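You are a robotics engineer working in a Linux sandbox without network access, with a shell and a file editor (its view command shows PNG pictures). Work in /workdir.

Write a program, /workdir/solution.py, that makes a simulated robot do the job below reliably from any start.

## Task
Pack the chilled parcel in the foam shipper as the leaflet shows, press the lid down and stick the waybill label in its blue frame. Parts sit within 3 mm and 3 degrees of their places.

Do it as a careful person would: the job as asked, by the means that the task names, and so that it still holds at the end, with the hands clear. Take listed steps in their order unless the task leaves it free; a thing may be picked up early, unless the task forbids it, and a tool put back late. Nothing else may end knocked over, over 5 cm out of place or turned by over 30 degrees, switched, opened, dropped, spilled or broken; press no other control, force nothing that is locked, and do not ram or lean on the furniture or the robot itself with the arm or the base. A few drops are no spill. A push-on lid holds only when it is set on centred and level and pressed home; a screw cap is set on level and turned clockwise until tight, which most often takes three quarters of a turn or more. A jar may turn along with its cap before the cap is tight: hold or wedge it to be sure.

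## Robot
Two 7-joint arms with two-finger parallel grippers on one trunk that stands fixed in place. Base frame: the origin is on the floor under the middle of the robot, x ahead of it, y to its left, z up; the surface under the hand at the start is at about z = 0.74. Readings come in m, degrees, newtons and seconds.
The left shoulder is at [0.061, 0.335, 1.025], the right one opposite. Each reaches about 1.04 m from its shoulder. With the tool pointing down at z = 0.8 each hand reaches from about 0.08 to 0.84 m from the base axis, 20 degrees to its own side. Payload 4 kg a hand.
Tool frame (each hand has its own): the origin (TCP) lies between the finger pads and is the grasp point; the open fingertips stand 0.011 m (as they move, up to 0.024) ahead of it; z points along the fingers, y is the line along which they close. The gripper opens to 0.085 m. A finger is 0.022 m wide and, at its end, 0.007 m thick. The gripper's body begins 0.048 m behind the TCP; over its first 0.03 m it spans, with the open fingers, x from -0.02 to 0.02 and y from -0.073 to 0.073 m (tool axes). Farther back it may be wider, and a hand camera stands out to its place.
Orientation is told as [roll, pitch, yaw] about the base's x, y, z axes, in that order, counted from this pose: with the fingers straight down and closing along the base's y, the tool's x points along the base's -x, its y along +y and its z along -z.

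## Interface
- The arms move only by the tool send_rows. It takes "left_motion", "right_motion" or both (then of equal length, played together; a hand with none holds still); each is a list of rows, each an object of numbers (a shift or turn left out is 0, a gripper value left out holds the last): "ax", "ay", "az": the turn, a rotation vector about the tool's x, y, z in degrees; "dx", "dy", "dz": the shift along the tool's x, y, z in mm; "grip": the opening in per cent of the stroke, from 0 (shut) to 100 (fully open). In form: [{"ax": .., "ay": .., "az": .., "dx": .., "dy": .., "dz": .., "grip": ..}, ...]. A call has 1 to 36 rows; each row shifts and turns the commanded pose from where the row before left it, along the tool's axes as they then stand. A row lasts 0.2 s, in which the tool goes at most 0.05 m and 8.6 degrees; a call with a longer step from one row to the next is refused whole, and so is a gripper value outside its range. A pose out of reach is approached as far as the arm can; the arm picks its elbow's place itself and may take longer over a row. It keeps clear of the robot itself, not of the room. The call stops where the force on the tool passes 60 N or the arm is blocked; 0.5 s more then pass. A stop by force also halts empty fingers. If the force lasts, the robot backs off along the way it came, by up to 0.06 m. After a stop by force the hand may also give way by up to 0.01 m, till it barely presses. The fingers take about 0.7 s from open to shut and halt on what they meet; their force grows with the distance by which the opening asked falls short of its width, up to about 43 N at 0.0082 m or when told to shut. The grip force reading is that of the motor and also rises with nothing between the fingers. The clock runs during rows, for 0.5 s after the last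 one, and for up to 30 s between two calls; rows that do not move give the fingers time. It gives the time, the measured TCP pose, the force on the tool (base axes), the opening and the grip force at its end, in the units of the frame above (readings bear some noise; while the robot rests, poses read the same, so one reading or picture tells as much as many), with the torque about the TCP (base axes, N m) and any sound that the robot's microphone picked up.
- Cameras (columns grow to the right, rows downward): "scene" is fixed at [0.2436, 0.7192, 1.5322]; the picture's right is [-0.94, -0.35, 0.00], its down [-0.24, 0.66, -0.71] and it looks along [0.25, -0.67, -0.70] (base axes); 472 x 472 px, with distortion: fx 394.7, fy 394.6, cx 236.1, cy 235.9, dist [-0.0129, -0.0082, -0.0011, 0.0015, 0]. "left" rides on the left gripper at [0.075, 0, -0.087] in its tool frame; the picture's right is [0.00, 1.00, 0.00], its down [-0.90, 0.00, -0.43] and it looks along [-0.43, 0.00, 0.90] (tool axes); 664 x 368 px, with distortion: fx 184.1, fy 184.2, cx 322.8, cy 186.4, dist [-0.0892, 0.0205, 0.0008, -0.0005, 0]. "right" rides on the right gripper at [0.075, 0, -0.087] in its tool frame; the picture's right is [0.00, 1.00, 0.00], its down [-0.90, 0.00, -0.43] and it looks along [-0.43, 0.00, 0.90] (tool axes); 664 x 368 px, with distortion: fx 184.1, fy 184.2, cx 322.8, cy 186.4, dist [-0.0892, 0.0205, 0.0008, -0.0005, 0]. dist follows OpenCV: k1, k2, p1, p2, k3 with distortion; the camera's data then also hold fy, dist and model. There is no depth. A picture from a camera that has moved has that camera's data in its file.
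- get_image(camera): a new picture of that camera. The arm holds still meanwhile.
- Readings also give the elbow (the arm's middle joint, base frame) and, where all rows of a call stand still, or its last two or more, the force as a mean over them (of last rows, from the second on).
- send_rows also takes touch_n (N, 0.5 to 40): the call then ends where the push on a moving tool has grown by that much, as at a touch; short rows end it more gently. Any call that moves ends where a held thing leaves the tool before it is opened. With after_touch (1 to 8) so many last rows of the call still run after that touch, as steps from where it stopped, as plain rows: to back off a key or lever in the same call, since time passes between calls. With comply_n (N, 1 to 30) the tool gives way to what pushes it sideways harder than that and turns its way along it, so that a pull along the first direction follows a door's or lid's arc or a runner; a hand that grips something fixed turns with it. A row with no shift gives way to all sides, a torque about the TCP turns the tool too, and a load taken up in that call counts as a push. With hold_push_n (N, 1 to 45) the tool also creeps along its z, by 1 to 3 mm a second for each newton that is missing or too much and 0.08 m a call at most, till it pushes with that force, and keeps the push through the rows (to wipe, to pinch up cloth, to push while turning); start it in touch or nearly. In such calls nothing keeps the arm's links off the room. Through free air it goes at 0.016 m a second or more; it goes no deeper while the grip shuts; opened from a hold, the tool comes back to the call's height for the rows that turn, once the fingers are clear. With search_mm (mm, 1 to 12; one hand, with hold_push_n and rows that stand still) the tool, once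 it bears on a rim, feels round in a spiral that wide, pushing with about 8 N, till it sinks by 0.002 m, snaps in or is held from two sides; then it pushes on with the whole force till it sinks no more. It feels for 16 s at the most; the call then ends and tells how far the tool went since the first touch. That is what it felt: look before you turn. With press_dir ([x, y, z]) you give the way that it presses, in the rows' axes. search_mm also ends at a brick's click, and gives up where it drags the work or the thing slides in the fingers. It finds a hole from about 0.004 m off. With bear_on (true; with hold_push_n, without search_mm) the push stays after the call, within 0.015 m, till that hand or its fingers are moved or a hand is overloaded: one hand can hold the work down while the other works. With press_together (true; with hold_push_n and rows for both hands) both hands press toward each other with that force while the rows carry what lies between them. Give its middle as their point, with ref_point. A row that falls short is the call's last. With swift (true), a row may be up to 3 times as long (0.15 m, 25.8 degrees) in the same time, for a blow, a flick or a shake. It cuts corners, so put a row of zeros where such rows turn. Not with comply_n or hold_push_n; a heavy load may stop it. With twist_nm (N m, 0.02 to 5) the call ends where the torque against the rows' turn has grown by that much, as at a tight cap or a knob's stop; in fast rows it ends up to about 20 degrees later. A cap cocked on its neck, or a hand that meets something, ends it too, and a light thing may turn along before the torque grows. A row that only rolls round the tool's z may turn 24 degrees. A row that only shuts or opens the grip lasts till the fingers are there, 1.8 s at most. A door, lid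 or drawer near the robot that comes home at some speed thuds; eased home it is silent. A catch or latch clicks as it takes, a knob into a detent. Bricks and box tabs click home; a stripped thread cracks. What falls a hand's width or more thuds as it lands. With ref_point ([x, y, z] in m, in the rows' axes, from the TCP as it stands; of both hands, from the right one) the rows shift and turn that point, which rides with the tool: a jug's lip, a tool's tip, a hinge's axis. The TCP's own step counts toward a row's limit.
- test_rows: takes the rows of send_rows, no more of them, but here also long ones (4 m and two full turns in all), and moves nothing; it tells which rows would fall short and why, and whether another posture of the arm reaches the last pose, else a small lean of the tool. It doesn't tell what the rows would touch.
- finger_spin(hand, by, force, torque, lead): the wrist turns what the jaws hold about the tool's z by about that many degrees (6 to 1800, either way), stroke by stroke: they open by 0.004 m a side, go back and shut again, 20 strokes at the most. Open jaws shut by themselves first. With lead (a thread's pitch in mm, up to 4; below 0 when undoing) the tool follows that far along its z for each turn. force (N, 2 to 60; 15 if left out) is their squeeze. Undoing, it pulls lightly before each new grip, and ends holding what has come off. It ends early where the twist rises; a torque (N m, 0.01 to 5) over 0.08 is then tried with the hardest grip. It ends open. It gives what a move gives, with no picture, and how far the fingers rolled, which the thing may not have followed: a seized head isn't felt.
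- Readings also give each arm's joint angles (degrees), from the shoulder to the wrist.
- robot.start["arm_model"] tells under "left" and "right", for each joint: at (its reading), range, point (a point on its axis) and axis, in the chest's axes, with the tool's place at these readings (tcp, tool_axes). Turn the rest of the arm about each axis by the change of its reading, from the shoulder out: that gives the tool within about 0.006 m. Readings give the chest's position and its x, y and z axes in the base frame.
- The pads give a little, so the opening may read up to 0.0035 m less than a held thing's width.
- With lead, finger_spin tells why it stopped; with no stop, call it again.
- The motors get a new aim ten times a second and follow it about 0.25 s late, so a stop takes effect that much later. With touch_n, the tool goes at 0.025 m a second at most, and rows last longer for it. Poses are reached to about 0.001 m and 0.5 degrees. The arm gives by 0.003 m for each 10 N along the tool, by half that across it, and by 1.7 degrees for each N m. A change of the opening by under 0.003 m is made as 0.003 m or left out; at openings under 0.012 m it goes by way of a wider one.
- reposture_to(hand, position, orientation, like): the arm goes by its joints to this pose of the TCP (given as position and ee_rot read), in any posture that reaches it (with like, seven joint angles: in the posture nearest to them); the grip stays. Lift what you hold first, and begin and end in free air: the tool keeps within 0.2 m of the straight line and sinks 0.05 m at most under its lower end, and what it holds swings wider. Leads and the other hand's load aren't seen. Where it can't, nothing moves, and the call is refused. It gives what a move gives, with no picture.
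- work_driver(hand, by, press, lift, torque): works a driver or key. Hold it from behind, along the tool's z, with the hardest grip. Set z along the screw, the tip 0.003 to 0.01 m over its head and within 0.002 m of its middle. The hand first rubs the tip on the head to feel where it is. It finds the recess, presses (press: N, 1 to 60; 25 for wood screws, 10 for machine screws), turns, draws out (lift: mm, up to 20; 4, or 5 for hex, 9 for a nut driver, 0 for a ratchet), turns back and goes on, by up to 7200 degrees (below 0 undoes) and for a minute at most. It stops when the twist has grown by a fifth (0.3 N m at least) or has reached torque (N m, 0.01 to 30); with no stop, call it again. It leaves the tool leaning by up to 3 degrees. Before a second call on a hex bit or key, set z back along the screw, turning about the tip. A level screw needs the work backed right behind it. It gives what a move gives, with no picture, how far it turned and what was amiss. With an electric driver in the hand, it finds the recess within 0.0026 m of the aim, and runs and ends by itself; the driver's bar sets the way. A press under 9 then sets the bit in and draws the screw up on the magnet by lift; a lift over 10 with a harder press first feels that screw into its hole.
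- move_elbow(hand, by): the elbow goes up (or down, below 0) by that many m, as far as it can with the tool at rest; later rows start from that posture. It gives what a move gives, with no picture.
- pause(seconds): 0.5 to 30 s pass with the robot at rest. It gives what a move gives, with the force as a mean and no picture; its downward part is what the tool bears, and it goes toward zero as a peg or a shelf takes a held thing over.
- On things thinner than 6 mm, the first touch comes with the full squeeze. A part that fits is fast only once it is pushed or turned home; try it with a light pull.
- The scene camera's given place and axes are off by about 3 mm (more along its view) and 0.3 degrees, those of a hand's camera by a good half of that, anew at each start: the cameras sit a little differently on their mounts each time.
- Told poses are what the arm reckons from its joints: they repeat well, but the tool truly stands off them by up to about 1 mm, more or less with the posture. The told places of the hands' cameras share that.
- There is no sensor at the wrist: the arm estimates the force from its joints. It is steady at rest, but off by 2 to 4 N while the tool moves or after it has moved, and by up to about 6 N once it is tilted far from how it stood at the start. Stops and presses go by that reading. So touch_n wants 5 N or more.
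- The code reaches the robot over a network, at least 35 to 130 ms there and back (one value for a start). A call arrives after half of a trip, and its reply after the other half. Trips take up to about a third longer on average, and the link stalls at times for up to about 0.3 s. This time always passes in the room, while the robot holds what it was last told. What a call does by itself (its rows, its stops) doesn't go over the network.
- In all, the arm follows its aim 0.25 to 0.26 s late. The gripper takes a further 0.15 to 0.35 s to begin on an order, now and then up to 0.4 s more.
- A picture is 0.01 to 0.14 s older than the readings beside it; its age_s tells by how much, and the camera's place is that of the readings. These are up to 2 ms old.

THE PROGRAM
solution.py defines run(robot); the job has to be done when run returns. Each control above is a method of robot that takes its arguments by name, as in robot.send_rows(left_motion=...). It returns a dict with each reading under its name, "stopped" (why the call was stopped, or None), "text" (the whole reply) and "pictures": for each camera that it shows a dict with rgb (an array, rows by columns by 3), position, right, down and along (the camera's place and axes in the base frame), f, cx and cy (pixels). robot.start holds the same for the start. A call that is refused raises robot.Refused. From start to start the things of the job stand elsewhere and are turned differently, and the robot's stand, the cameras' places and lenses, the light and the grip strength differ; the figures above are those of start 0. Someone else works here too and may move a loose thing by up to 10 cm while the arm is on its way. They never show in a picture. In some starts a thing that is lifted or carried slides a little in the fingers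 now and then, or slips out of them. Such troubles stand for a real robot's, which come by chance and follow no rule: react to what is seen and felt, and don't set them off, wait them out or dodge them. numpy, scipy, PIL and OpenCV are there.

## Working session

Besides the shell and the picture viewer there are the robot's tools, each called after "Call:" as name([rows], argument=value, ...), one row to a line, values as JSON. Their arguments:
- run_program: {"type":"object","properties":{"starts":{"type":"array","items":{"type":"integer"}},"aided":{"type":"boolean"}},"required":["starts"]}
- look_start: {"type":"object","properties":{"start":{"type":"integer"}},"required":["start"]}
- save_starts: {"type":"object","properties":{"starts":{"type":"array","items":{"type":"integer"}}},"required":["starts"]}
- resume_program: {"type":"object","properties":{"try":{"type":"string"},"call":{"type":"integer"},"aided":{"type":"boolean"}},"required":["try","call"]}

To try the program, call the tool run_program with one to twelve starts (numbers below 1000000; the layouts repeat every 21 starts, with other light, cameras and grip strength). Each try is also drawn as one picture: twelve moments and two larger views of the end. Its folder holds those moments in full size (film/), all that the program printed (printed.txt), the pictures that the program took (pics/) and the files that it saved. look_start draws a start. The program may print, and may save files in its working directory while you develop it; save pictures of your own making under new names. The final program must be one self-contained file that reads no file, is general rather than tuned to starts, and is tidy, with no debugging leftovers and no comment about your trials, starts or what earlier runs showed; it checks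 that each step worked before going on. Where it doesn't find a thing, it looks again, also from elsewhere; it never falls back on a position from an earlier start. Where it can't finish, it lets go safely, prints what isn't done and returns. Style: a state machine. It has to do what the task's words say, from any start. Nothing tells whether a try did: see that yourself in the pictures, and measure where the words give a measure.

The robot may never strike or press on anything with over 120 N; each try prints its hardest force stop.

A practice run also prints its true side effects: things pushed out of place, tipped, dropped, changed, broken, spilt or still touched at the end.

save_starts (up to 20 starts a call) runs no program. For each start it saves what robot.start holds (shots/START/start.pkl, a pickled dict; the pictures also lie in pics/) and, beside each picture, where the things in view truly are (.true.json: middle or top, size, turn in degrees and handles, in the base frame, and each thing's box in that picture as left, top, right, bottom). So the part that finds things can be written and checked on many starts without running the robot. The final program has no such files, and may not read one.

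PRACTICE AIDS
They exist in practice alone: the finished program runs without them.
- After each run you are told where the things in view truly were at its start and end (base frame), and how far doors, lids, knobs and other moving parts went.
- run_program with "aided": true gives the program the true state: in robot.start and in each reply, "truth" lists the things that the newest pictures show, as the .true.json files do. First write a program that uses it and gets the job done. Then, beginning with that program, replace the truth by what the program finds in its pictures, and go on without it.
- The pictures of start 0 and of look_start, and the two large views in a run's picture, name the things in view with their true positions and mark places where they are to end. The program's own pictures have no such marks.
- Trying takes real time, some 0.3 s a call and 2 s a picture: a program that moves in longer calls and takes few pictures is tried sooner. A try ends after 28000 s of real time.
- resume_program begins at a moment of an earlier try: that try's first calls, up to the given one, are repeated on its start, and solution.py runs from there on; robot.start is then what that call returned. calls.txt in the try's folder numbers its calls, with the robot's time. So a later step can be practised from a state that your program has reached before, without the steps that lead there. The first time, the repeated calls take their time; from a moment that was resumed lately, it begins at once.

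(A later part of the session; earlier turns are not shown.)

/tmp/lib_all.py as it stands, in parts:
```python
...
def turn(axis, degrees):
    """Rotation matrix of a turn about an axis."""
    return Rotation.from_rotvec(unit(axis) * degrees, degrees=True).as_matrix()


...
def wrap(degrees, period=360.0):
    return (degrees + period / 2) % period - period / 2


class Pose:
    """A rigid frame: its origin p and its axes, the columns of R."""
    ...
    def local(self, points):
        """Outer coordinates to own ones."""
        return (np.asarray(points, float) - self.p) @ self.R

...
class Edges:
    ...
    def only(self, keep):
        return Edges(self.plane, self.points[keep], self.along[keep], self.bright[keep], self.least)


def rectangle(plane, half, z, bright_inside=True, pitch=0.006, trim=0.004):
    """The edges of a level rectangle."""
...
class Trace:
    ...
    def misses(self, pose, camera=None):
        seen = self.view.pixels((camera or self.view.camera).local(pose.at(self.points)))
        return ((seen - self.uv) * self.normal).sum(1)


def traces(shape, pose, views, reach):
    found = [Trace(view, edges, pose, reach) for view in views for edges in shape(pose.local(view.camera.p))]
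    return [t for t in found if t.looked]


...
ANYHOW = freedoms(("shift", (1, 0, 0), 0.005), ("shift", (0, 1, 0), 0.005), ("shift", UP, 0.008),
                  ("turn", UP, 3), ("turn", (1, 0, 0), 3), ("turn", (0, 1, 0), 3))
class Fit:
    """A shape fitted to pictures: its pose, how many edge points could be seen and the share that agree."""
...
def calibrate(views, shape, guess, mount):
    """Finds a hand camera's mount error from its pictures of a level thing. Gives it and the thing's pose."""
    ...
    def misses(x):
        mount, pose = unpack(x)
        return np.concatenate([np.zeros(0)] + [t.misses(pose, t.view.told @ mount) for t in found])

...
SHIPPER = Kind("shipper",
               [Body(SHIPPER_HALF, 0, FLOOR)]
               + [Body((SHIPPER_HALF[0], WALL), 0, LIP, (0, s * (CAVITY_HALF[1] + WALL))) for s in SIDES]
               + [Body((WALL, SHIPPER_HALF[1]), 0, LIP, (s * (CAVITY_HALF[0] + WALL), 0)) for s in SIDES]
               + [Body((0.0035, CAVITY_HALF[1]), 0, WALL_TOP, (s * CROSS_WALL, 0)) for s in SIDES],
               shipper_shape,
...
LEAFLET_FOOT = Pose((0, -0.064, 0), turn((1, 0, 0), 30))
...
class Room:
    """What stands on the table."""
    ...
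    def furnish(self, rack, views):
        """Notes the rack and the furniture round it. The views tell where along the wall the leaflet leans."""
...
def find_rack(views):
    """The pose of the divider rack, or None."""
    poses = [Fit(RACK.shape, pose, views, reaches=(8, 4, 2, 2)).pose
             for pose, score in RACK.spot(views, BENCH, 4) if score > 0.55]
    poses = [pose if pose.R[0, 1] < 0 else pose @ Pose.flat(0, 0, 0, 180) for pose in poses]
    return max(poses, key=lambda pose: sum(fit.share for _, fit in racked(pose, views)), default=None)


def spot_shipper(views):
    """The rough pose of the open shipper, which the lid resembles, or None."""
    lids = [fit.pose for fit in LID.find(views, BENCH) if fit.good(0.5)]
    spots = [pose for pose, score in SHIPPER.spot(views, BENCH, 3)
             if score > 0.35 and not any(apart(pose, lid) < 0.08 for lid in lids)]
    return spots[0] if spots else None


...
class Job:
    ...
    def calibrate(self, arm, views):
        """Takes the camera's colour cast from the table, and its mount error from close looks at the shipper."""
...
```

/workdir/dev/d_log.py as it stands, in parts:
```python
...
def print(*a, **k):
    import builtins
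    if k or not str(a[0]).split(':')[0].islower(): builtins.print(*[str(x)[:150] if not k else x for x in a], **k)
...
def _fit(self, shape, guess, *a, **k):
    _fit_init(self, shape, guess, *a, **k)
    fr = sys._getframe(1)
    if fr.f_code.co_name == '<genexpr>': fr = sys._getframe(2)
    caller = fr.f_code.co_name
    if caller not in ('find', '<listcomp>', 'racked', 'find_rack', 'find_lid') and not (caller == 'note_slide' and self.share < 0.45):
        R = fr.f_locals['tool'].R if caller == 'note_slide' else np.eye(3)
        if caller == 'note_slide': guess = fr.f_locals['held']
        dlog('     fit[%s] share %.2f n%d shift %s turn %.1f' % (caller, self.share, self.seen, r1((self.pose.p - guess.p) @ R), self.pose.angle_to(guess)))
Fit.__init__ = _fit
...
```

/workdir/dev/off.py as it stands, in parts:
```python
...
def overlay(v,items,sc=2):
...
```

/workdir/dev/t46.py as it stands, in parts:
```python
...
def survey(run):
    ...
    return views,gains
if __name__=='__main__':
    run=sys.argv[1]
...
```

View /workdir/v/leaf.png

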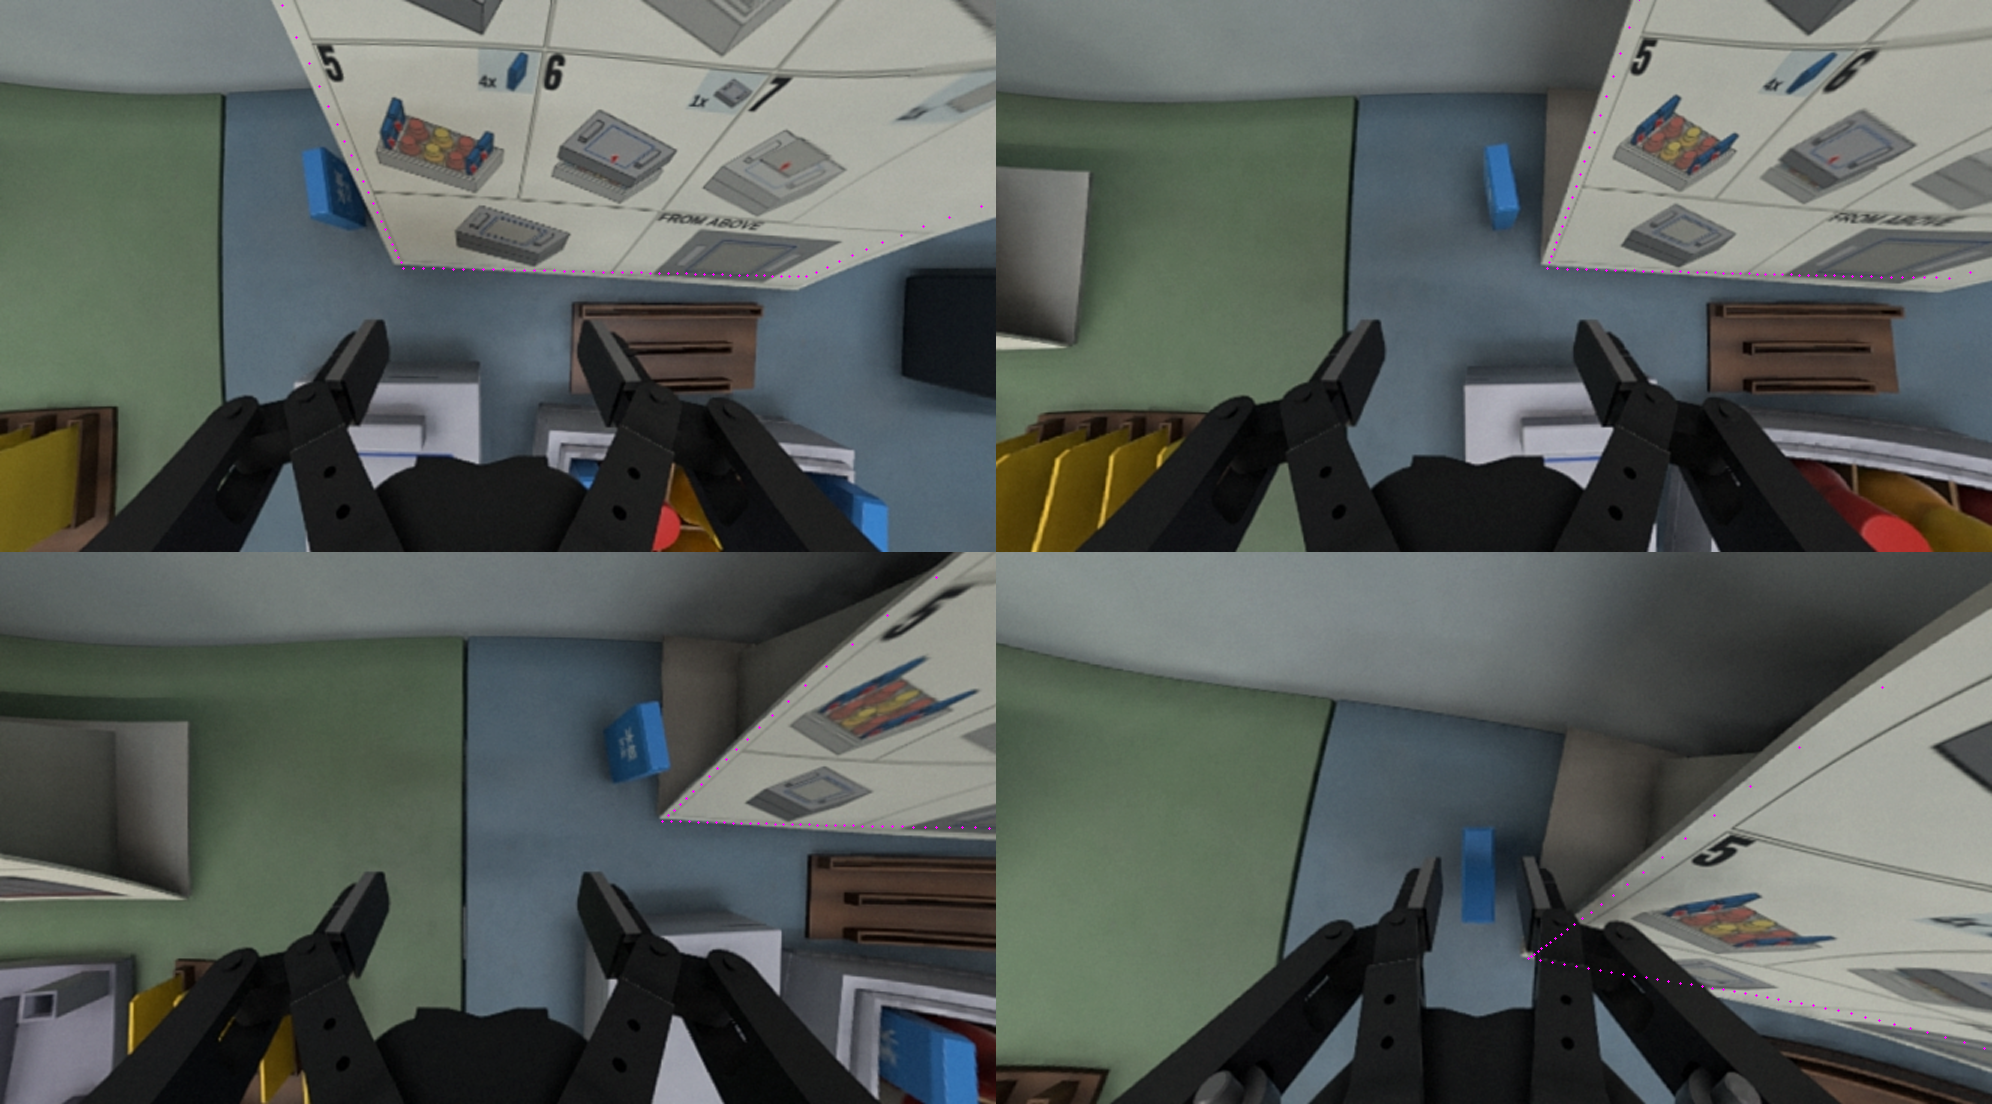

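```bash
cd /workdir && cat src/p10_geom.py src/p35_fit.py src/p40_kinds.py
```

```text
# ---------------------------------------------------------------- geometry

def unit(v):
    v = np.asarray(v, float)
    return v / np.linalg.norm(v, axis=-1, keepdims=True)


def turn(axis, degrees):
    """Rotation matrix of a turn about an axis."""
    return Rotation.from_rotvec(unit(axis) * degrees, degrees=True).as_matrix()


def turn_vector(R):
    """Rotation vector of a matrix, in degrees."""
    return Rotation.from_matrix(R).as_rotvec(degrees=True)


def heading(degrees):
    return np.array([np.cos(np.radians(degrees)), np.sin(np.radians(degrees)), 0.0])


def bearing(v):
    return float(np.degrees(np.arctan2(v[1], v[0])))


def wrap(degrees, period=360.0):
    return (degrees + period / 2) % period - period / 2


class Pose:
    """A rigid frame: its origin p and its axes, the columns of R."""

    def __init__(self, p=(0, 0, 0), R=None):
        self.p = np.array(p, float)
        self.R = np.eye(3) if R is None else np.array(R, float)

    @staticmethod
    def flat(x, y, z, yaw):
        return Pose((x, y, z), turn(UP, yaw))

    def __matmul__(self, other):
        return Pose(self.p + self.R @ other.p, self.R @ other.R)

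    def inv(self):
        return Pose(-self.R.T @ self.p, self.R.T)

    def at(self, points):
        """Own coordinates to outer ones."""
        return np.asarray(points, float) @ self.R.T + self.p

    def local(self, points):
        """Outer coordinates to own ones."""
        return (np.asarray(points, float) - self.p) @ self.R

    def moved(self, shift):
        return Pose(self.p + shift, self.R)

    def raised(self, height):
        return self.moved(UP * height)

    def at_height(self, z):
        return self.raised(z - self.p[2])

    def nudged(self, step):
        """Shifted by step[:3] and turned by step[3:] (radians) about its origin, in outer axes."""
        return Pose(self.p + step[:3], Rotation.from_rotvec(step[3:6]).as_matrix() @ self.R)

    def angle_to(self, other):
        return float(np.linalg.norm(turn_vector(self.R.T @ other.R)))

    @property
    def yaw(self):
        return bearing(self.R[:, 0])

    @property
    def tilt(self):
        return float(np.degrees(np.arccos(np.clip(self.R[2, 2], -1, 1))))


def apart(a, b):
    """The level distance between two poses."""
    return float(np.hypot(*(a.p - b.p)[:2]))


def hand_axes(camera_side, pitch=0.0, lean=0.0):
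    """Tool axes: fingers down with the camera toward the bearing camera_side, then swung toward the
    camera's side by pitch (about the closing line) and toward the tool's y by lean."""
    x = heading(camera_side)
    R = np.column_stack([x, np.cross(-UP, x), -UP])
    return R @ turn((0, 1, 0), pitch) @ turn((-1, 0, 0), lean)


# ---------------------------------------------------------------- fitting shapes to pictures

class Edges:
    """Points on a thing's edges, in its own axes, each with the edge's direction and the side on which
    the picture plane is brighter."""

    def __init__(self, plane, points, along, bright, least=3.0):
        self.plane, self.points, self.along, self.bright, self.least = plane, points, along, bright, least

    def only(self, keep):
        return Edges(self.plane, self.points[keep], self.along[keep], self.bright[keep], self.least)


def rectangle(plane, half, z, bright_inside=True, pitch=0.006, trim=0.004):
    """The edges of a level rectangle."""
    points, along, inward = [], [], []
    for axis in (0, 1):
        run = np.linspace(trim - half[axis], half[axis] - trim, max(3, int(2 * half[axis] / pitch)))
        t, n = np.eye(3)[axis], np.eye(3)[1 - axis]
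        for sign in (-1, 1):
            points.append(run[:, None] * t + sign * half[1 - axis] * n + z * UP)
            along.append(np.tile(t, (len(run), 1)))
            inward.append(np.tile(-sign * n, (len(run), 1)))
    return Edges(plane, np.vstack(points), np.vstack(along), np.vstack(inward) * (1 if bright_inside else -1))


def silhouette(plane, pieces, eye, pitch=0.003):
    """The outline, seen from `eye`, of convex pieces that are brighter than what lies behind them."""
    ahead = unit(np.vstack(pieces).mean(0) - eye)
    across = np.linalg.svd(ahead[None])[2][1:]

    def flat(points):
        return (100 * (points - eye) @ across.T / np.maximum((points - eye) @ ahead, 1e-3)[:, None]).astype(np.float32)

    rings = [piece[cv2.convexHull(flat(piece), returnPoints=False)[:, 0]] for piece in pieces]
    points, along, bright = [], [], []
    for ring, piece in zip(rings, pieces):
        others = [flat(other) for other in rings if other is not ring]
        for a, b in zip(ring, np.roll(ring, -1, 0)):
            count = max(1, round(np.linalg.norm(b - a) / pitch))
            run = a + (b - a) * ((np.arange(count) + 0.5) / count)[:, None]
            for point, (u, v) in zip(run, flat(run).tolist()):
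                if all(cv2.pointPolygonTest(other, (u, v), True) < -0.3 for other in others):
                    points.append(point)
                    along.append(b - a)
                    bright.append(piece.mean(0) - point)
    points, along, bright = (np.reshape(v, (-1, 3)) for v in (points, along, bright))
    return Edges(plane, points, unit(along), unit(bright), least=6.0)


class Trace:
    """Where a picture shows a thing's edges: each point's step, looked for within `reach` pixels across it."""

    def __init__(self, view, edges, pose, reach):
        self.view, self.looked = view, 0
        self.points, self.uv, self.normal = np.zeros((0, 3)), np.zeros((0, 2)), np.zeros((0, 2))
        if len(edges.points):
            edges = edges.only(view.sees(pose.at(edges.points)))
        if len(edges.points):
            self.measure(edges, pose, reach)

    def measure(self, edges, pose, reach):
        view, world = self.view, pose.at(edges.points)
        uv = view.project(world)
        along = unit(view.project(world + 1e-4 * edges.along @ pose.R.T) - uv + 1e-9)
        normal = along[:, ::-1] * [1, -1]
        side = ((view.project(world + 1e-4 * edges.bright @ pose.R.T) - uv) * normal).sum(1)
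        normal *= np.where(side < 0, -1, 1)[:, None]
        steps = np.arange(-reach - 1.5, reach + 1.51, 0.5)
        line = uv[:, None] + steps[:, None] * normal[:, None]
        profile = sum(view.sample(view.plane(edges.plane), line + k * along[:, None]) for k in (-0.7, 0, 0.7)) / 3
        slope = (profile[:, 4:] + profile[:, 3:-1] - profile[:, 1:-3] - profile[:, :-4]) / 3
        clear = view.sample(view.clear, line[:, 3:-3]) > 0.99
        steps, rows = steps[3:-3], np.arange(len(uv))
        peaks = slope[:, 1:-1] * (clear & (slope[:, 1:-1] >= slope[:, :-2]) & (slope[:, 1:-1] > slope[:, 2:]))
        best = np.argmax(peaks * np.exp(-0.5 * (steps / reach) ** 2), 1)
        before, at, after = (slope[rows, best + k] for k in range(3))
        offset = steps[best] + 0.25 * np.clip((after - before) / np.maximum(2 * at - before - after, 1e-6), -1, 1)
        found = peaks[rows, best] > edges.least
        self.looked = len(uv)
        self.points, self.uv, self.normal = edges.points[found], (uv + offset[:, None] * normal)[found], normal[found]

    def misses(self, pose, camera=None):
        seen = self.view.pixels((camera or self.view.camera).local(pose.at(self.points)))
        return ((seen - self.uv) * self.normal).sum(1)


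def traces(shape, pose, views, reach):
    found = [Trace(view, edges, pose, reach) for view in views for edges in shape(pose.local(view.camera.p))]
    return [t for t in found if t.looked]


def solve(misses, start, scale, rounds=3):
    """Robust least squares. `misses(x)` is in pixels; x counts in expected spreads, which hold it near 0."""
    x = np.array(start, float)
    for _ in range(rounds):
        r = misses(x)
        J = np.column_stack([(misses(x + 1e-3 * e) - r) / 1e-3 for e in np.eye(len(x))])
        w = 1 / (1 + (r / scale) ** 2) ** 2
        x -= np.linalg.solve(J.T @ (J * w[:, None]) + np.eye(len(x)), J.T @ (w * r) + x)
    return x


def freedoms(*ways):
    """The ways in which a fit may move a thing: ("shift", direction, metres) or ("turn", axis, degrees)."""
    return np.array([np.r_[unit(v) * size, 0, 0, 0] if way == "shift" else np.r_[0, 0, 0, unit(v) * np.radians(size)]
                     for way, v, size in ways])


ON_LEVEL = freedoms(("shift", (1, 0, 0), 0.01), ("shift", (0, 1, 0), 0.01), ("turn", UP, 8))
ANYHOW = freedoms(("shift", (1, 0, 0), 0.005), ("shift", (0, 1, 0), 0.005), ("shift", UP, 0.008),
                  ("turn", UP, 3), ("turn", (1, 0, 0), 3), ("turn", (0, 1, 0), 3))


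class Fit:
    """A shape fitted to pictures: its pose, how many edge points could be seen and the share that agree."""

    def __init__(self, shape, guess, views, free=ON_LEVEL, reaches=(5, 3, 2)):
        x, self.pose, found = np.zeros(len(free)), guess, []
        for reach in reaches:
            found = traces(shape, self.pose, views, reach)
            if not found:
                break
            x = solve(lambda x: np.concatenate([t.misses(guess.nudged(x @ free)) for t in found]), x, reach / 2.5)
            self.pose = guess.nudged(x @ free)
        self.seen = sum(t.looked for t in found)
        self.share = sum(int((np.abs(t.misses(self.pose)) < 1.0).sum()) for t in found) / max(self.seen, 1)

    def good(self, share=0.55, seen=20):
        return self.share >= share and self.seen >= seen


def calibrate(views, shape, guess, mount):
    """Finds a hand camera's mount error from its pictures of a level thing. Gives it and the thing's pose."""
    spread = np.array([0.002, 0.002, 0.002, 0.004, 0.004, 0.004])
    x = np.r_[np.r_[mount.p, np.radians(turn_vector(mount.R))] / spread, np.zeros(3)]

    def unpack(x):
        return Pose().nudged(x[:6] * spread), guess.nudged(x[6:] @ ON_LEVEL)

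    def misses(x):
        mount, pose = unpack(x)
        return np.concatenate([np.zeros(0)] + [t.misses(pose, t.view.told @ mount) for t in found])

    for reach in (8, 6, 4, 2, 2):
        mount, pose = unpack(x)
        for view in views:
            view.camera = view.told @ mount
        found = traces(shape, pose, views, reach)
        x = solve(misses, x, reach / 3)
    return unpack(x)


class Layer:
    """A level cut through a thing, for the search: a rounded rectangle with a band that shows the mask's
    colour and a band that doesn't. Bands count from the outline outward."""

    def __init__(self, mask, z, half, radius=0.0, shows=(-1, -0.001), lacks=(0.003, 0.010)):
        self.mask, self.z, self.half, self.radius = mask, z, np.array(half), radius
        self.shows, self.lacks = shows, lacks

    def kernel(self, yaw, cell):
        n = int((np.hypot(*self.half) + 0.014) / cell)
        fine = (np.arange(-3 * n - 1, 3 * n + 2) * cell / 3).astype(np.float32)
        c, s = np.float32(heading(yaw)[:2])
        a = np.abs(fine[:, None] * c + fine * s) - np.float32(self.half[0] - self.radius)
        b = np.abs(fine * c - fine[:, None] * s) - np.float32(self.half[1] - self.radius)
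        d = np.hypot(np.maximum(a, 0), np.maximum(b, 0)) + np.minimum(np.maximum(a, b), 0) - self.radius
        shows, lacks = ((d > low) & (d < high) for low, high in (self.shows, self.lacks))
        kernel = (shows / shows.sum() - lacks / lacks.sum()).astype(np.float32)
        return 9 * cv2.resize(kernel, (2 * n + 1, 2 * n + 1), interpolation=cv2.INTER_AREA)


def search(layers, yaws, views, area, base, cell, count):
    """The likeliest places of a thing that stands on the level `base` within the area (x0, x1, y0, y1)."""
    rim = max(np.hypot(*layer.half) for layer in layers)
    xs, ys = np.arange(area[0] - rim, area[1] + rim, cell), np.arange(area[2] - rim, area[3] + rim, cell)
    grid = np.stack(np.meshgrid(xs, ys, [0.0], indexing="ij"), -1)[:, :, 0]
    maps = []
    for layer in layers:
        points = grid + UP * (base + layer.z)
        total, weight = np.zeros(grid.shape[:2], np.float32), np.full(grid.shape[:2], 0.01, np.float32)
        for view in views:
            uv, rays = view.project(points), view.camera.p - points
            w = view.sample(view.clear, uv) * rays[..., 2] / np.linalg.norm(rays, axis=-1) ** 2
            total += w * view.sample(view.plane(layer.mask), uv)
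            weight += w
        maps.append(total / weight)
    scores = np.array([sum(cv2.filter2D(level, -1, layer.kernel(yaw, cell), borderType=cv2.BORDER_CONSTANT)
                           for layer, level in zip(layers, maps)) for yaw in yaws]) / len(layers)
    best, which = scores.max(0), scores.argmax(0)
    inside = ((grid[..., :2] >= area[::2]) & (grid[..., :2] <= area[1::2])).all(-1)
    peaks = np.argwhere((best == ndimage.maximum_filter(best, int(0.03 / cell))) & (best > 0.15) & inside)
    peaks = sorted(peaks.tolist(), key=lambda ij: -best[ij[0], ij[1]])[:count]
    return [(Pose.flat(xs[i], ys[j], base, yaws[which[i, j]]), float(best[i, j])) for i, j in peaks]


# ---------------------------------------------------------------- the things of the job

def slab(half, bottom, top):
    return box_corners((-half[0], half[0]), (-half[1], half[1]), (bottom, top))


def facing(edges, eye, least):
    """Keeps the edges from whose dark side the eye looks, by at least the slope `least`."""
    rays = eye - edges.points
    return edges.only(-(rays * edges.bright).sum(1) > least * rays[:, 2])


class Body:
    """An upright box in a thing's axes, with its upright edges rounded by `radius`."""

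    def __init__(self, half, bottom, top, centre=(0, 0), radius=0.0):
        self.centre = np.array([*centre, (bottom + top) / 2])
        self.half, self.radius = np.array([*half, (top - bottom) / 2]), radius
        if radius:
            self.corners = np.vstack([circle(radius, bottom, 12), circle(radius, top, 12)])
        else:
            self.corners = slab(half, bottom, top) + [*centre, 0]

    def distance(self, points):
        q = np.abs(points - self.centre) - self.half + [self.radius, self.radius, 0]
        side = np.hypot(*np.maximum(q[:, :2], 0).T) + np.minimum(q[:, :2].max(1), 0) - self.radius
        return np.hypot(np.maximum(side, 0), np.maximum(q[:, 2], 0)) + np.minimum(np.maximum(side, q[:, 2]), 0)

    def hides(self, points, eye):
        """Tells for each point whether the box stands between it and the eye."""
        shares = (self.centre + np.outer(SIDES, self.half)[:, None] - points) / (eye - points + 1e-9)
        enter, leave = shares.min(0).max(1), shares.max(0).min(1)
        return (enter > 0.005) & (enter < leave)


class Kind:
    """What a kind of thing measures and looks like. `shape(eye)` gives the edges to fit, `layers` the cuts
    to search with, `period` the turn after which it looks the same (None: any)."""

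    def __init__(self, name, bodies, shape, layers=(), period=180, base=TABLE):
        self.name, self.bodies, self.shape = name, bodies, shape
        self.layers, self.period, self.base = layers, period, base
        self.corners = np.vstack([body.corners for body in bodies])
        self.size = np.hypot(*self.corners[:, :2].T).max()
        self.height = self.corners[:, 2].max()

    def top_shape(self, eye):
        """The edges that still show once the thing is packed."""
        return [edges.only(edges.points[:, 2] > 0.033) for edges in self.shape(eye)]

    def outline(self, eye):
        """The edges of a divider that hangs free."""
        return [silhouette("card", [self.corners], eye)]

    def spot(self, views, area, count, base=None):
        """Rough poses of such things in the area, each with a score."""
        large = self.size > 0.05
        yaws = np.arange(0, self.period, 4 if large else 10) if self.period else [0.0]
        return search(self.layers, yaws, views, area, base or self.base, 0.004 if large else 0.003, count)

    def find(self, views, area, count=1, guesses=(), base=None):
        """Up to `count` fits of such things standing in the area, the best first."""
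        fits = [(Fit(self.shape, pose, views, reaches=(8, 4, 2, 2)), 0.6) for pose in guesses]
        for pose, score in self.spot(views, area, count + 3, base):
            # A single picture places a thing poorly along the line of sight.
            sight = unit((pose.p - views[0].camera.p) * [1, 1, 0])
            fits += [(Fit(self.shape, pose.moved(sight * shift), views, reaches=(8, 4, 2, 2)), score)
                     for shift in ((0, -0.012, 0.012) if len(views) == 1 else (0,))]
        found = []
        for fit, _ in sorted(fits, key=lambda pair: -pair[0].share - pair[1]):
            if fit.good(0.45) and all(np.linalg.norm(fit.pose.p - other.pose.p) > 0.025 for other in found):
                found.append(fit)
        return found[:count]


SHIPPER_OUTSIDE = rectangle("light", SHIPPER_HALF, LEDGE)
SHIPPER_INSIDE = rectangle("light", CAVITY_HALF, LIP, bright_inside=False)
LABEL_EDGES = rectangle("light", LABEL_HALF, 0.0, pitch=0.004)
RACK_EDGES = rectangle("brown", RACK_HALF, RACK_TOP)
BOTTLE_PIECES = [np.vstack([circle(0.0175, 0.078), circle(0.0175, 0.058)]),
                 np.vstack([circle(0.017, 0.058), circle(0.026, 0.045), circle(0.026, 0.034)])]
BRICK_PIECES = [np.vstack([slab((0.0272, 0.0093), 0.0025, 0.0655), slab((0.0247, 0.0068), 0, 0.068)])]


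def shipper_shape(eye):
    return [facing(SHIPPER_OUTSIDE, eye, -1.0), facing(SHIPPER_INSIDE, eye, 0.15)]


def rack_shape(eye):
    return [facing(RACK_EDGES, eye, -0.3)]


def bottle_kind(name, colour):
    bodies = [Body((r, r), bottom, top, radius=r)
              for r, bottom, top in ((0.026, 0, 0.047), (0.0215, 0.047, 0.053), (0.0175, 0.053, 0.078))]
    layers = [Layer("is " + colour, z, (r, r), r) for z, r in ((0.077, 0.0175), (0.042, 0.026))]
    return Kind(name, bodies, lambda eye: [silhouette(colour, BOTTLE_PIECES, eye)], layers, None)


def divider_kind(name, length):
    half = (length / 2, 0.0015)
    top = rectangle("brown", half, 0.044, pitch=0.004, trim=0.001)
    return Kind(name, [Body(half, 0, 0.044)], lambda eye: [top])


def frame_lines(z, width=1.0, pitch=0.006):
    """The outer and inner edges of the lid's blue frame."""
    return [rectangle("blue", np.add(FRAME_HALF, side * FRAME_LINE / 2) * (1, width), z, side > 0, pitch, 0.007)
            for side in SIDES]


def lid_kind(width):
    """The lid, squeezed to this share of its width."""
    half, frame, handle = (np.multiply(half, (1, width)) for half in (SHIPPER_HALF, FRAME_HALF, HANDLE_HALF))
    edges = [rectangle("light", half, LID_TOP)] + frame_lines(LID_TOP, width)
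    bodies = [Body(half, 0, LID_TOP)] + [Body(handle, LID_TOP, HANDLE_TOP, (s * HANDLE_AT, 0)) for s in SIDES]
    return Kind("lid", bodies, lambda eye: edges,
                [Layer("is white", LID_TOP, half, shows=(-0.03, -0.002)),
                 Layer("is ink", LID_TOP, frame, shows=(-0.002, 0.002), lacks=(0.006, 0.012))])


WALL = 0.0175 / 2
SHIPPER = Kind("shipper",
               [Body(SHIPPER_HALF, 0, FLOOR)]
               + [Body((SHIPPER_HALF[0], WALL), 0, LIP, (0, s * (CAVITY_HALF[1] + WALL))) for s in SIDES]
               + [Body((WALL, SHIPPER_HALF[1]), 0, LIP, (s * (CAVITY_HALF[0] + WALL), 0)) for s in SIDES]
               + [Body((0.0035, CAVITY_HALF[1]), 0, WALL_TOP, (s * CROSS_WALL, 0)) for s in SIDES],
               shipper_shape,
               [Layer("is white", LEDGE, SHIPPER_HALF, shows=(-0.015, -0.002)),
                Layer("is white", LIP, CAVITY_HALF, shows=(0.001, 0.008), lacks=(-0.010, -0.002))])
LID, SQUEEZED_LID = lid_kind(1.0), lid_kind(0.6)
LABEL = Kind("waybill label", [Body(LABEL_HALF, 0, 0.0005)], lambda eye: [LABEL_EDGES],
             [Layer("is paper", 0.0, LABEL_HALF, shows=(-0.012, -0.001))], base=TABLE + LABEL_LEVEL)
RACK = Kind("divider rack",
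            [Body((RACK_HALF[0], 0.046), 0, RACK_TOP, (0, 0.012))]
            + [Body((half, 0.0052), 0, 0.016, (0, slot)) for half, slot in zip((0.093, 0.063, 0.063), RACK_SLOTS)],
            rack_shape, [Layer("is brown", RACK_TOP, RACK_HALF, shows=(-0.03, -0.002))])
CHILLI = bottle_kind("chilli sauce bottle", "red")
HONEY = bottle_kind("honey bottle", "yellow")
BRICK = Kind("ice brick", [Body((0.0275, 0.0095), 0, 0.068)],
             lambda eye: [silhouette("blue", BRICK_PIECES, eye, 0.002)],
             [Layer("is blue", z, (0.0275, 0.0095)) for z in (0.066, 0.035, 0.003)])
LONG_DIVIDER = divider_kind("long divider", 0.179)
SHORT_DIVIDER = divider_kind("short divider", 0.118)
```

```bash
cd /workdir && cat src/p68_find.py; grep -n "was_tried\|note_try\|\.tried" src/*.py
```

```text
# ---------------------------------------------------------------- finding things

STOCK = {LID: 1, LABEL: 1, CHILLI: 4, HONEY: 2, BRICK: 4, LONG_DIVIDER: 1, SHORT_DIVIDER: 2}
DIVIDERS = (LONG_DIVIDER, SHORT_DIVIDER)
BENCH = (0.22, 0.96, -0.68, 0.60)
CROWDED = 0.35                          # the share of its edges that a part still shows among its like


def around(pose, radius):
    return pose.p[0] - radius, pose.p[0] + radius, pose.p[1] - radius, pose.p[1] + radius


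def racked(rack, views):
    """Fits of the dividers that stand in a rack at this pose."""
    fits = [(kind, Fit(kind.shape, rack @ Pose((0, slot, RACK_TOP)), views, reaches=(4, 2, 2)))
            for kind, slot in zip((LONG_DIVIDER, SHORT_DIVIDER, SHORT_DIVIDER), RACK_SLOTS)]
    return [(kind, fit) for kind, fit in fits if fit.good(0.3)]


def find_rack(views):
    """The pose of the divider rack, or None."""
    poses = [Fit(RACK.shape, pose, views, reaches=(8, 4, 2, 2)).pose
             for pose, score in RACK.spot(views, BENCH, 4) if score > 0.55]
    poses = [pose if pose.R[0, 1] < 0 else pose @ Pose.flat(0, 0, 0, 180) for pose in poses]
    return max(poses, key=lambda pose: sum(fit.share for _, fit in racked(pose, views)), default=None)


def spot_shipper(views):
    """The rough pose of the open shipper, which the lid resembles, or None."""
    lids = [fit.pose for fit in LID.find(views, BENCH) if fit.good(0.5)]
    spots = [pose for pose, score in SHIPPER.spot(views, BENCH, 3)
             if score > 0.35 and not any(apart(pose, lid) < 0.08 for lid in lids)]
    return spots[0] if spots else None


def sight_shipper(room, views, guesses=()):
    """Notes where these views show the shipper, or its lid once that is on: about where it was, or near
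    one of the guesses. Tells whether they show it."""
    shipper, lid = room.one(SHIPPER), room.at(LID_PLACE)
    top, fits = lid or shipper, []
    for guess in [top.pose] + [top.likeliest(guess) for guess in guesses]:
        contents = [guess.at(top.pose.local(thing.corners())) for thing in room.things if thing.place and not lid]
        fits.append(Fit(top.kind.shape, guess, [view.without(contents) for view in views], reaches=(7, 4, 2, 2)))
    fit = max(fits, key=lambda fit: fit.share * fit.good())
    if fit.good(0.72):
        room.move(shipper, Pose.flat(*fit.pose.p[:2], TABLE, fit.pose.yaw))
    return fit.good(0.72)


def find_lid(views, last):
    """The pose of the lid, which may lie tilted on other things, near its last pose; or None."""
    guesses = [last] + [pose for base in (0, 0.03, LEDGE, 0.075)
                        for pose, _ in LID.spot(views, around(last, 0.16), 1, TABLE + base)]
    fits = [Fit(LID.shape, pose @ Pose(R=turn((1, 0, 0), lean)), views, 2 * ANYHOW, reaches=(14, 10, 7, 4, 2, 2))
            for pose in guesses for lean in (0, 12, -12)]
    fit = max(fits, key=lambda fit: fit.share * fit.good())
    return fit.pose if fit.good(0.6) else None


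def locate(room, thing, views, radius=0.14):
    """Notes where these views show a loose thing and its like nearby. Tells whether they show the thing."""
    kind = thing.kind
    if kind in DIVIDERS or room.in_shipper(thing.pose):
        fit = Fit(kind.top_shape, thing.pose, views, reaches=(6, 3, 2))
        if fit.good(CROWDED):
            room.move(thing, fit.pose)
        if fit.good(CROWDED) or kind in DIVIDERS:
            return fit.good(CROWDED)
    loose = room.loose(kind)
    fits = [fit for fit in kind.find(views, around(thing.pose, radius), len(loose) + 1, [thing.pose])
            if fit.good() and not room.in_shipper(fit.pose)]
    for other, fit in sorted(itertools.product(loose, fits), key=lambda pair: apart(pair[0].pose, pair[1].pose)):
        if other in loose and fit in fits and apart(other.pose, fit.pose) < (1.5 * radius if other is thing else 0.02):
            room.move(other, fit.pose)
            loose.remove(other)
            fits.remove(fit)
    return thing not in loose


def stands_packed(thing, view):
    """Tells whether this view shows a packed part in its place."""
    fit = Fit(thing.kind.top_shape, thing.pose, [view], reaches=(6, 3, 2))
    return fit.good(0.72 if thing.kind in DIVIDERS else CROWDED) and apart(fit.pose, thing.pose) < 0.004


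def align_on_finger(view, tool, opening):
    """Corrects a view's camera by where it shows the other hand's finger against the divider that this holds."""
    finger = np.vstack(finger_sections(opening)[:2]) * [1, np.sign(tool.local(view.camera.p)[1]), 1]
    sideways = freedoms(("shift", tool.R[:, 0], 0.003))
    fit = Fit(lambda eye: [silhouette("blue", [finger], eye, 0.002)], tool, [view], sideways)
    if fit.good(0.35):
        view.camera = view.camera.moved(tool.p - fit.pose.p)
src/p45_room.py:10:        self.kind, self.pose, self.place, self.fallen, self.tried = kind, pose, None, fallen, []
src/p45_room.py:18:    def note_try(self, tool):
src/p45_room.py:19:        self.tried.append((self.middle(), tool))
src/p45_room.py:21:    def was_tried(self, tool):
src/p45_room.py:24:        return any(np.linalg.norm(tool.at(fingers) - other.at(fingers)) < 0.018 for middle, other in self.tried
src/p69_fallen.py:215:        if (gaps[0] > -0.003 and gaps[1:].min() > -0.0016 and not thing.was_tried(tool)
src/p69_fallen.py:313:            if not thing.was_tried(pad) and room.gaps(pad.at(hand_points(0.0)), thing, 0.001).min() > -0.001:
src/p70_job.py:184:        self.sought.note_try(pad)
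src/p70_job.py:207:        plan.thing.note_try(pick)
```

```bash
cd /workdir && cat > dev/t47.py <<'E'
from t46 import *
def face(w,h,lean): return Pose((0,-0.064,0),turn((1,0,0),lean))@Pose((0,0,h),turn((1,0,0),-90))
def calib(views):
    out=[]
    for vs in (views[:6],views[6:]):
        pose=spot_shipper(vs[:3]); calibrate(vs,SHIPPER.shape,pose,Pose())
def edges(w,h):
    e=rectangle('light',(w,h),0,pitch=0.01)
    return e
if __name__=='__main__':
  for run in sys.argv[1:]:
    views,gains=survey(run)
    try: calib(views)
    except Exception as e: print(run,'calib failed'); continue
    rack=find_rack(views); room=Room(); room.furnish(rack,views)
    x0=(rack@LEAFLET_FOOT).local(room.furniture[1][0].p)[0]
    g=rack@Pose((x0,0,0))@face(0.215,0.155,30)
    res=[]
    # each edge on its own
    E=edges(0.215,0.155)
    side=E.only(E.points[:,1]>-0.154)
    f=Fit(lambda eye:[side],g,views,reaches=(8,5,3,2))
    T=traces(lambda eye:[E],f.pose,views,4)
    s=''
    for name,sel in (('L',lambda p:p[:,0]>0.214),('R',lambda p:p[:,0]<-0.214),('B',lambda p:p[:,1]>0.154),('T',lambda p:p[:,1]<-0.154)):
        m=np.concatenate([t.misses(f.pose)[sel(t.points)] for t in T]); s+=' %s n%d %.1f/%.1f'%(name,len(m),np.median(m) if len(m) else 0,np.median(abs(m-np.median(m))) if len(m) else 0)
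    f2=Fit(lambda eye:[side],f.pose,views,ANYHOW,reaches=(4,3,2))
    print(run,'rack yaw %.1f'%rack.yaw,'x0 %.3f'%x0,'fit',(1000*rack.R.T@(f.pose.p-g.p)).round(1),'yaw %.1f abs %.1f'%(wrap(f.pose.yaw-g.yaw),f.pose.yaw),'share %.2f n%d'%(f.share,f.seen),s,'| tilt %.1f dz %.1f sh %.2f'%(f2.pose.tilt,1000*(f2.pose.p[2]-g.p[2]),f2.share),flush=True)
E
cd dev && python3 t47.py $(cd ../runs; ls -d 081_*)
```

```text
081_start100 rack yaw 90.1 x0 0.030 fit [-0.8  5.7  0. ] yaw 0.9 abs 91.0 share 0.35 n366  L n37 -0.1/0.3 R n53 -0.9/0.2 B n198 0.8/1.6 T n0 0.0/0.0 | tilt 57.8 dz 0.6 sh 0.40
081_start101 rack yaw 90.0 x0 0.020 fit [-2.4  3.   0. ] yaw 1.6 abs 91.6 share 0.29 n354  L n57 -0.3/1.1 R n33 -3.5/0.3 B n180 0.1/1.3 T n0 0.0/0.0 | tilt 58.3 dz -2.1 sh 0.39
081_start102 rack yaw 90.0 x0 0.110 fit [-3.2  5.9  0. ] yaw -0.4 abs 89.6 share 0.60 n329  L n49 0.1/0.2 R n5 -3.8/0.5 B n212 -0.2/0.5 T n0 0.0/0.0 | tilt 60.0 dz 2.6 sh 0.70
081_start103 rack yaw 90.0 x0 -0.015 fit [1.5 3.3 0. ] yaw 0.0 abs 90.0 share 0.45 n254  L n32 0.0/1.0 R n38 0.0/0.6 B n124 0.1/0.9 T n0 0.0/0.0 | tilt 59.7 dz 0.1 sh 0.56
081_start105 rack yaw 89.9 x0 0.050 fit [3.4 6.1 0. ] yaw 0.1 abs 90.0 share 0.50 n352  L n29 -3.2/0.7 R n55 -0.1/0.2 B n217 -0.1/0.4 T n0 0.0/0.0 | tilt 60.3 dz 4.3 sh 0.58
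081_start106 rack yaw 89.8 x0 0.050 fit [-2.  -2.5  0. ] yaw 0.3 abs 90.1 share 0.58 n325  L n50 0.2/0.2 R n14 -3.6/0.4 B n209 0.0/0.5 T n0 0.0/0.0 | tilt 60.6 dz -0.5 sh 0.61
081_start107 rack yaw 89.9 x0 0.045 fit [-3.6  0.5  0. ] yaw 0.6 abs 90.4 share 0.52 n358  L n55 -0.7/0.4 R n12 -2.6/0.2 B n202 -0.1/0.4 T n0 0.0/0.0 | tilt 59.4 dz 3.3 sh 0.59
081_start108 rack yaw 90.2 x0 0.065 fit [-2.6  6.9  0. ] yaw 1.8 abs 92.0 share 0.40 n342  L n52 -0.9/0.4 R n23 -2.8/0.7 B n217 0.5/1.0 T n0 0.0/0.0 | tilt 61.4 dz -0.6 sh 0.63
081_start20 rack yaw 90.0 x0 0.030 fit [1.5 2.  0. ] yaw -0.1 abs 89.9 share 0.45 n251  L n36 -0.3/0.3 R n39 -0.9/1.2 B n128 0.6/1.0 T n0 0.0/0.0 | tilt 59.1 dz -2.7 sh 0.57
081_start97 rack yaw 89.9 x0 0.055 fit [3.  5.1 0. ] yaw 0.2 abs 90.1 share 0.42 n355  L n43 -0.1/0.1 R n50 0.0/0.5 B n208 0.5/2.0 T n0 0.0/0.0 | tilt 58.9 dz 1.3 sh 0.47
081_start98 rack yaw 90.3 x0 0.145 fit [ 1.3 -0.3  0. ] yaw -0.0 abs 90.2 share 0.48 n221  L n18 -3.5/0.6 R n34 0.0/0.3 B n103 -0.1/0.4 T n0 0.0/0.0 | tilt 59.8 dz -0.7 sh 0.49
081_start99 rack yaw 90.0 x0 0.050 fit [-3.4  0.1  0. ] yaw 0.7 abs 90.8 share 0.60 n360  L n49 -1.8/0.8 R n35 -2.9/0.9 B n229 -0.1/0.4 T n0 0.0/0.0 | tilt 57.5 dz 0.0 sh 0.68
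```

```bash
cd /workdir && cat > dev/t48.py <<'E'
from t47 import *
ims=[]
for run in sys.argv[1:]:
    views,gains=survey(run); calib(views)
    rack=find_rack(views); room=Room(); room.furnish(rack,views)
    x0=(rack@LEAFLET_FOOT).local(room.furniture[1][0].p)[0]
    g=rack@Pose((x0,0,0))@face(0.215,0.155,30)
    E=edges(0.215,0.155)
    ims.append(np.hstack([overlay(v,[(lambda e:[E],g)],2)[:420,100:1228] for v in (views[2],views[8])]))
cv2.imwrite('/workdir/v/leaf.png',np.vstack(ims))
E
cd dev && python3 t48.py 081_start97 081_start101 081_start108
```

```text
(no output)
```

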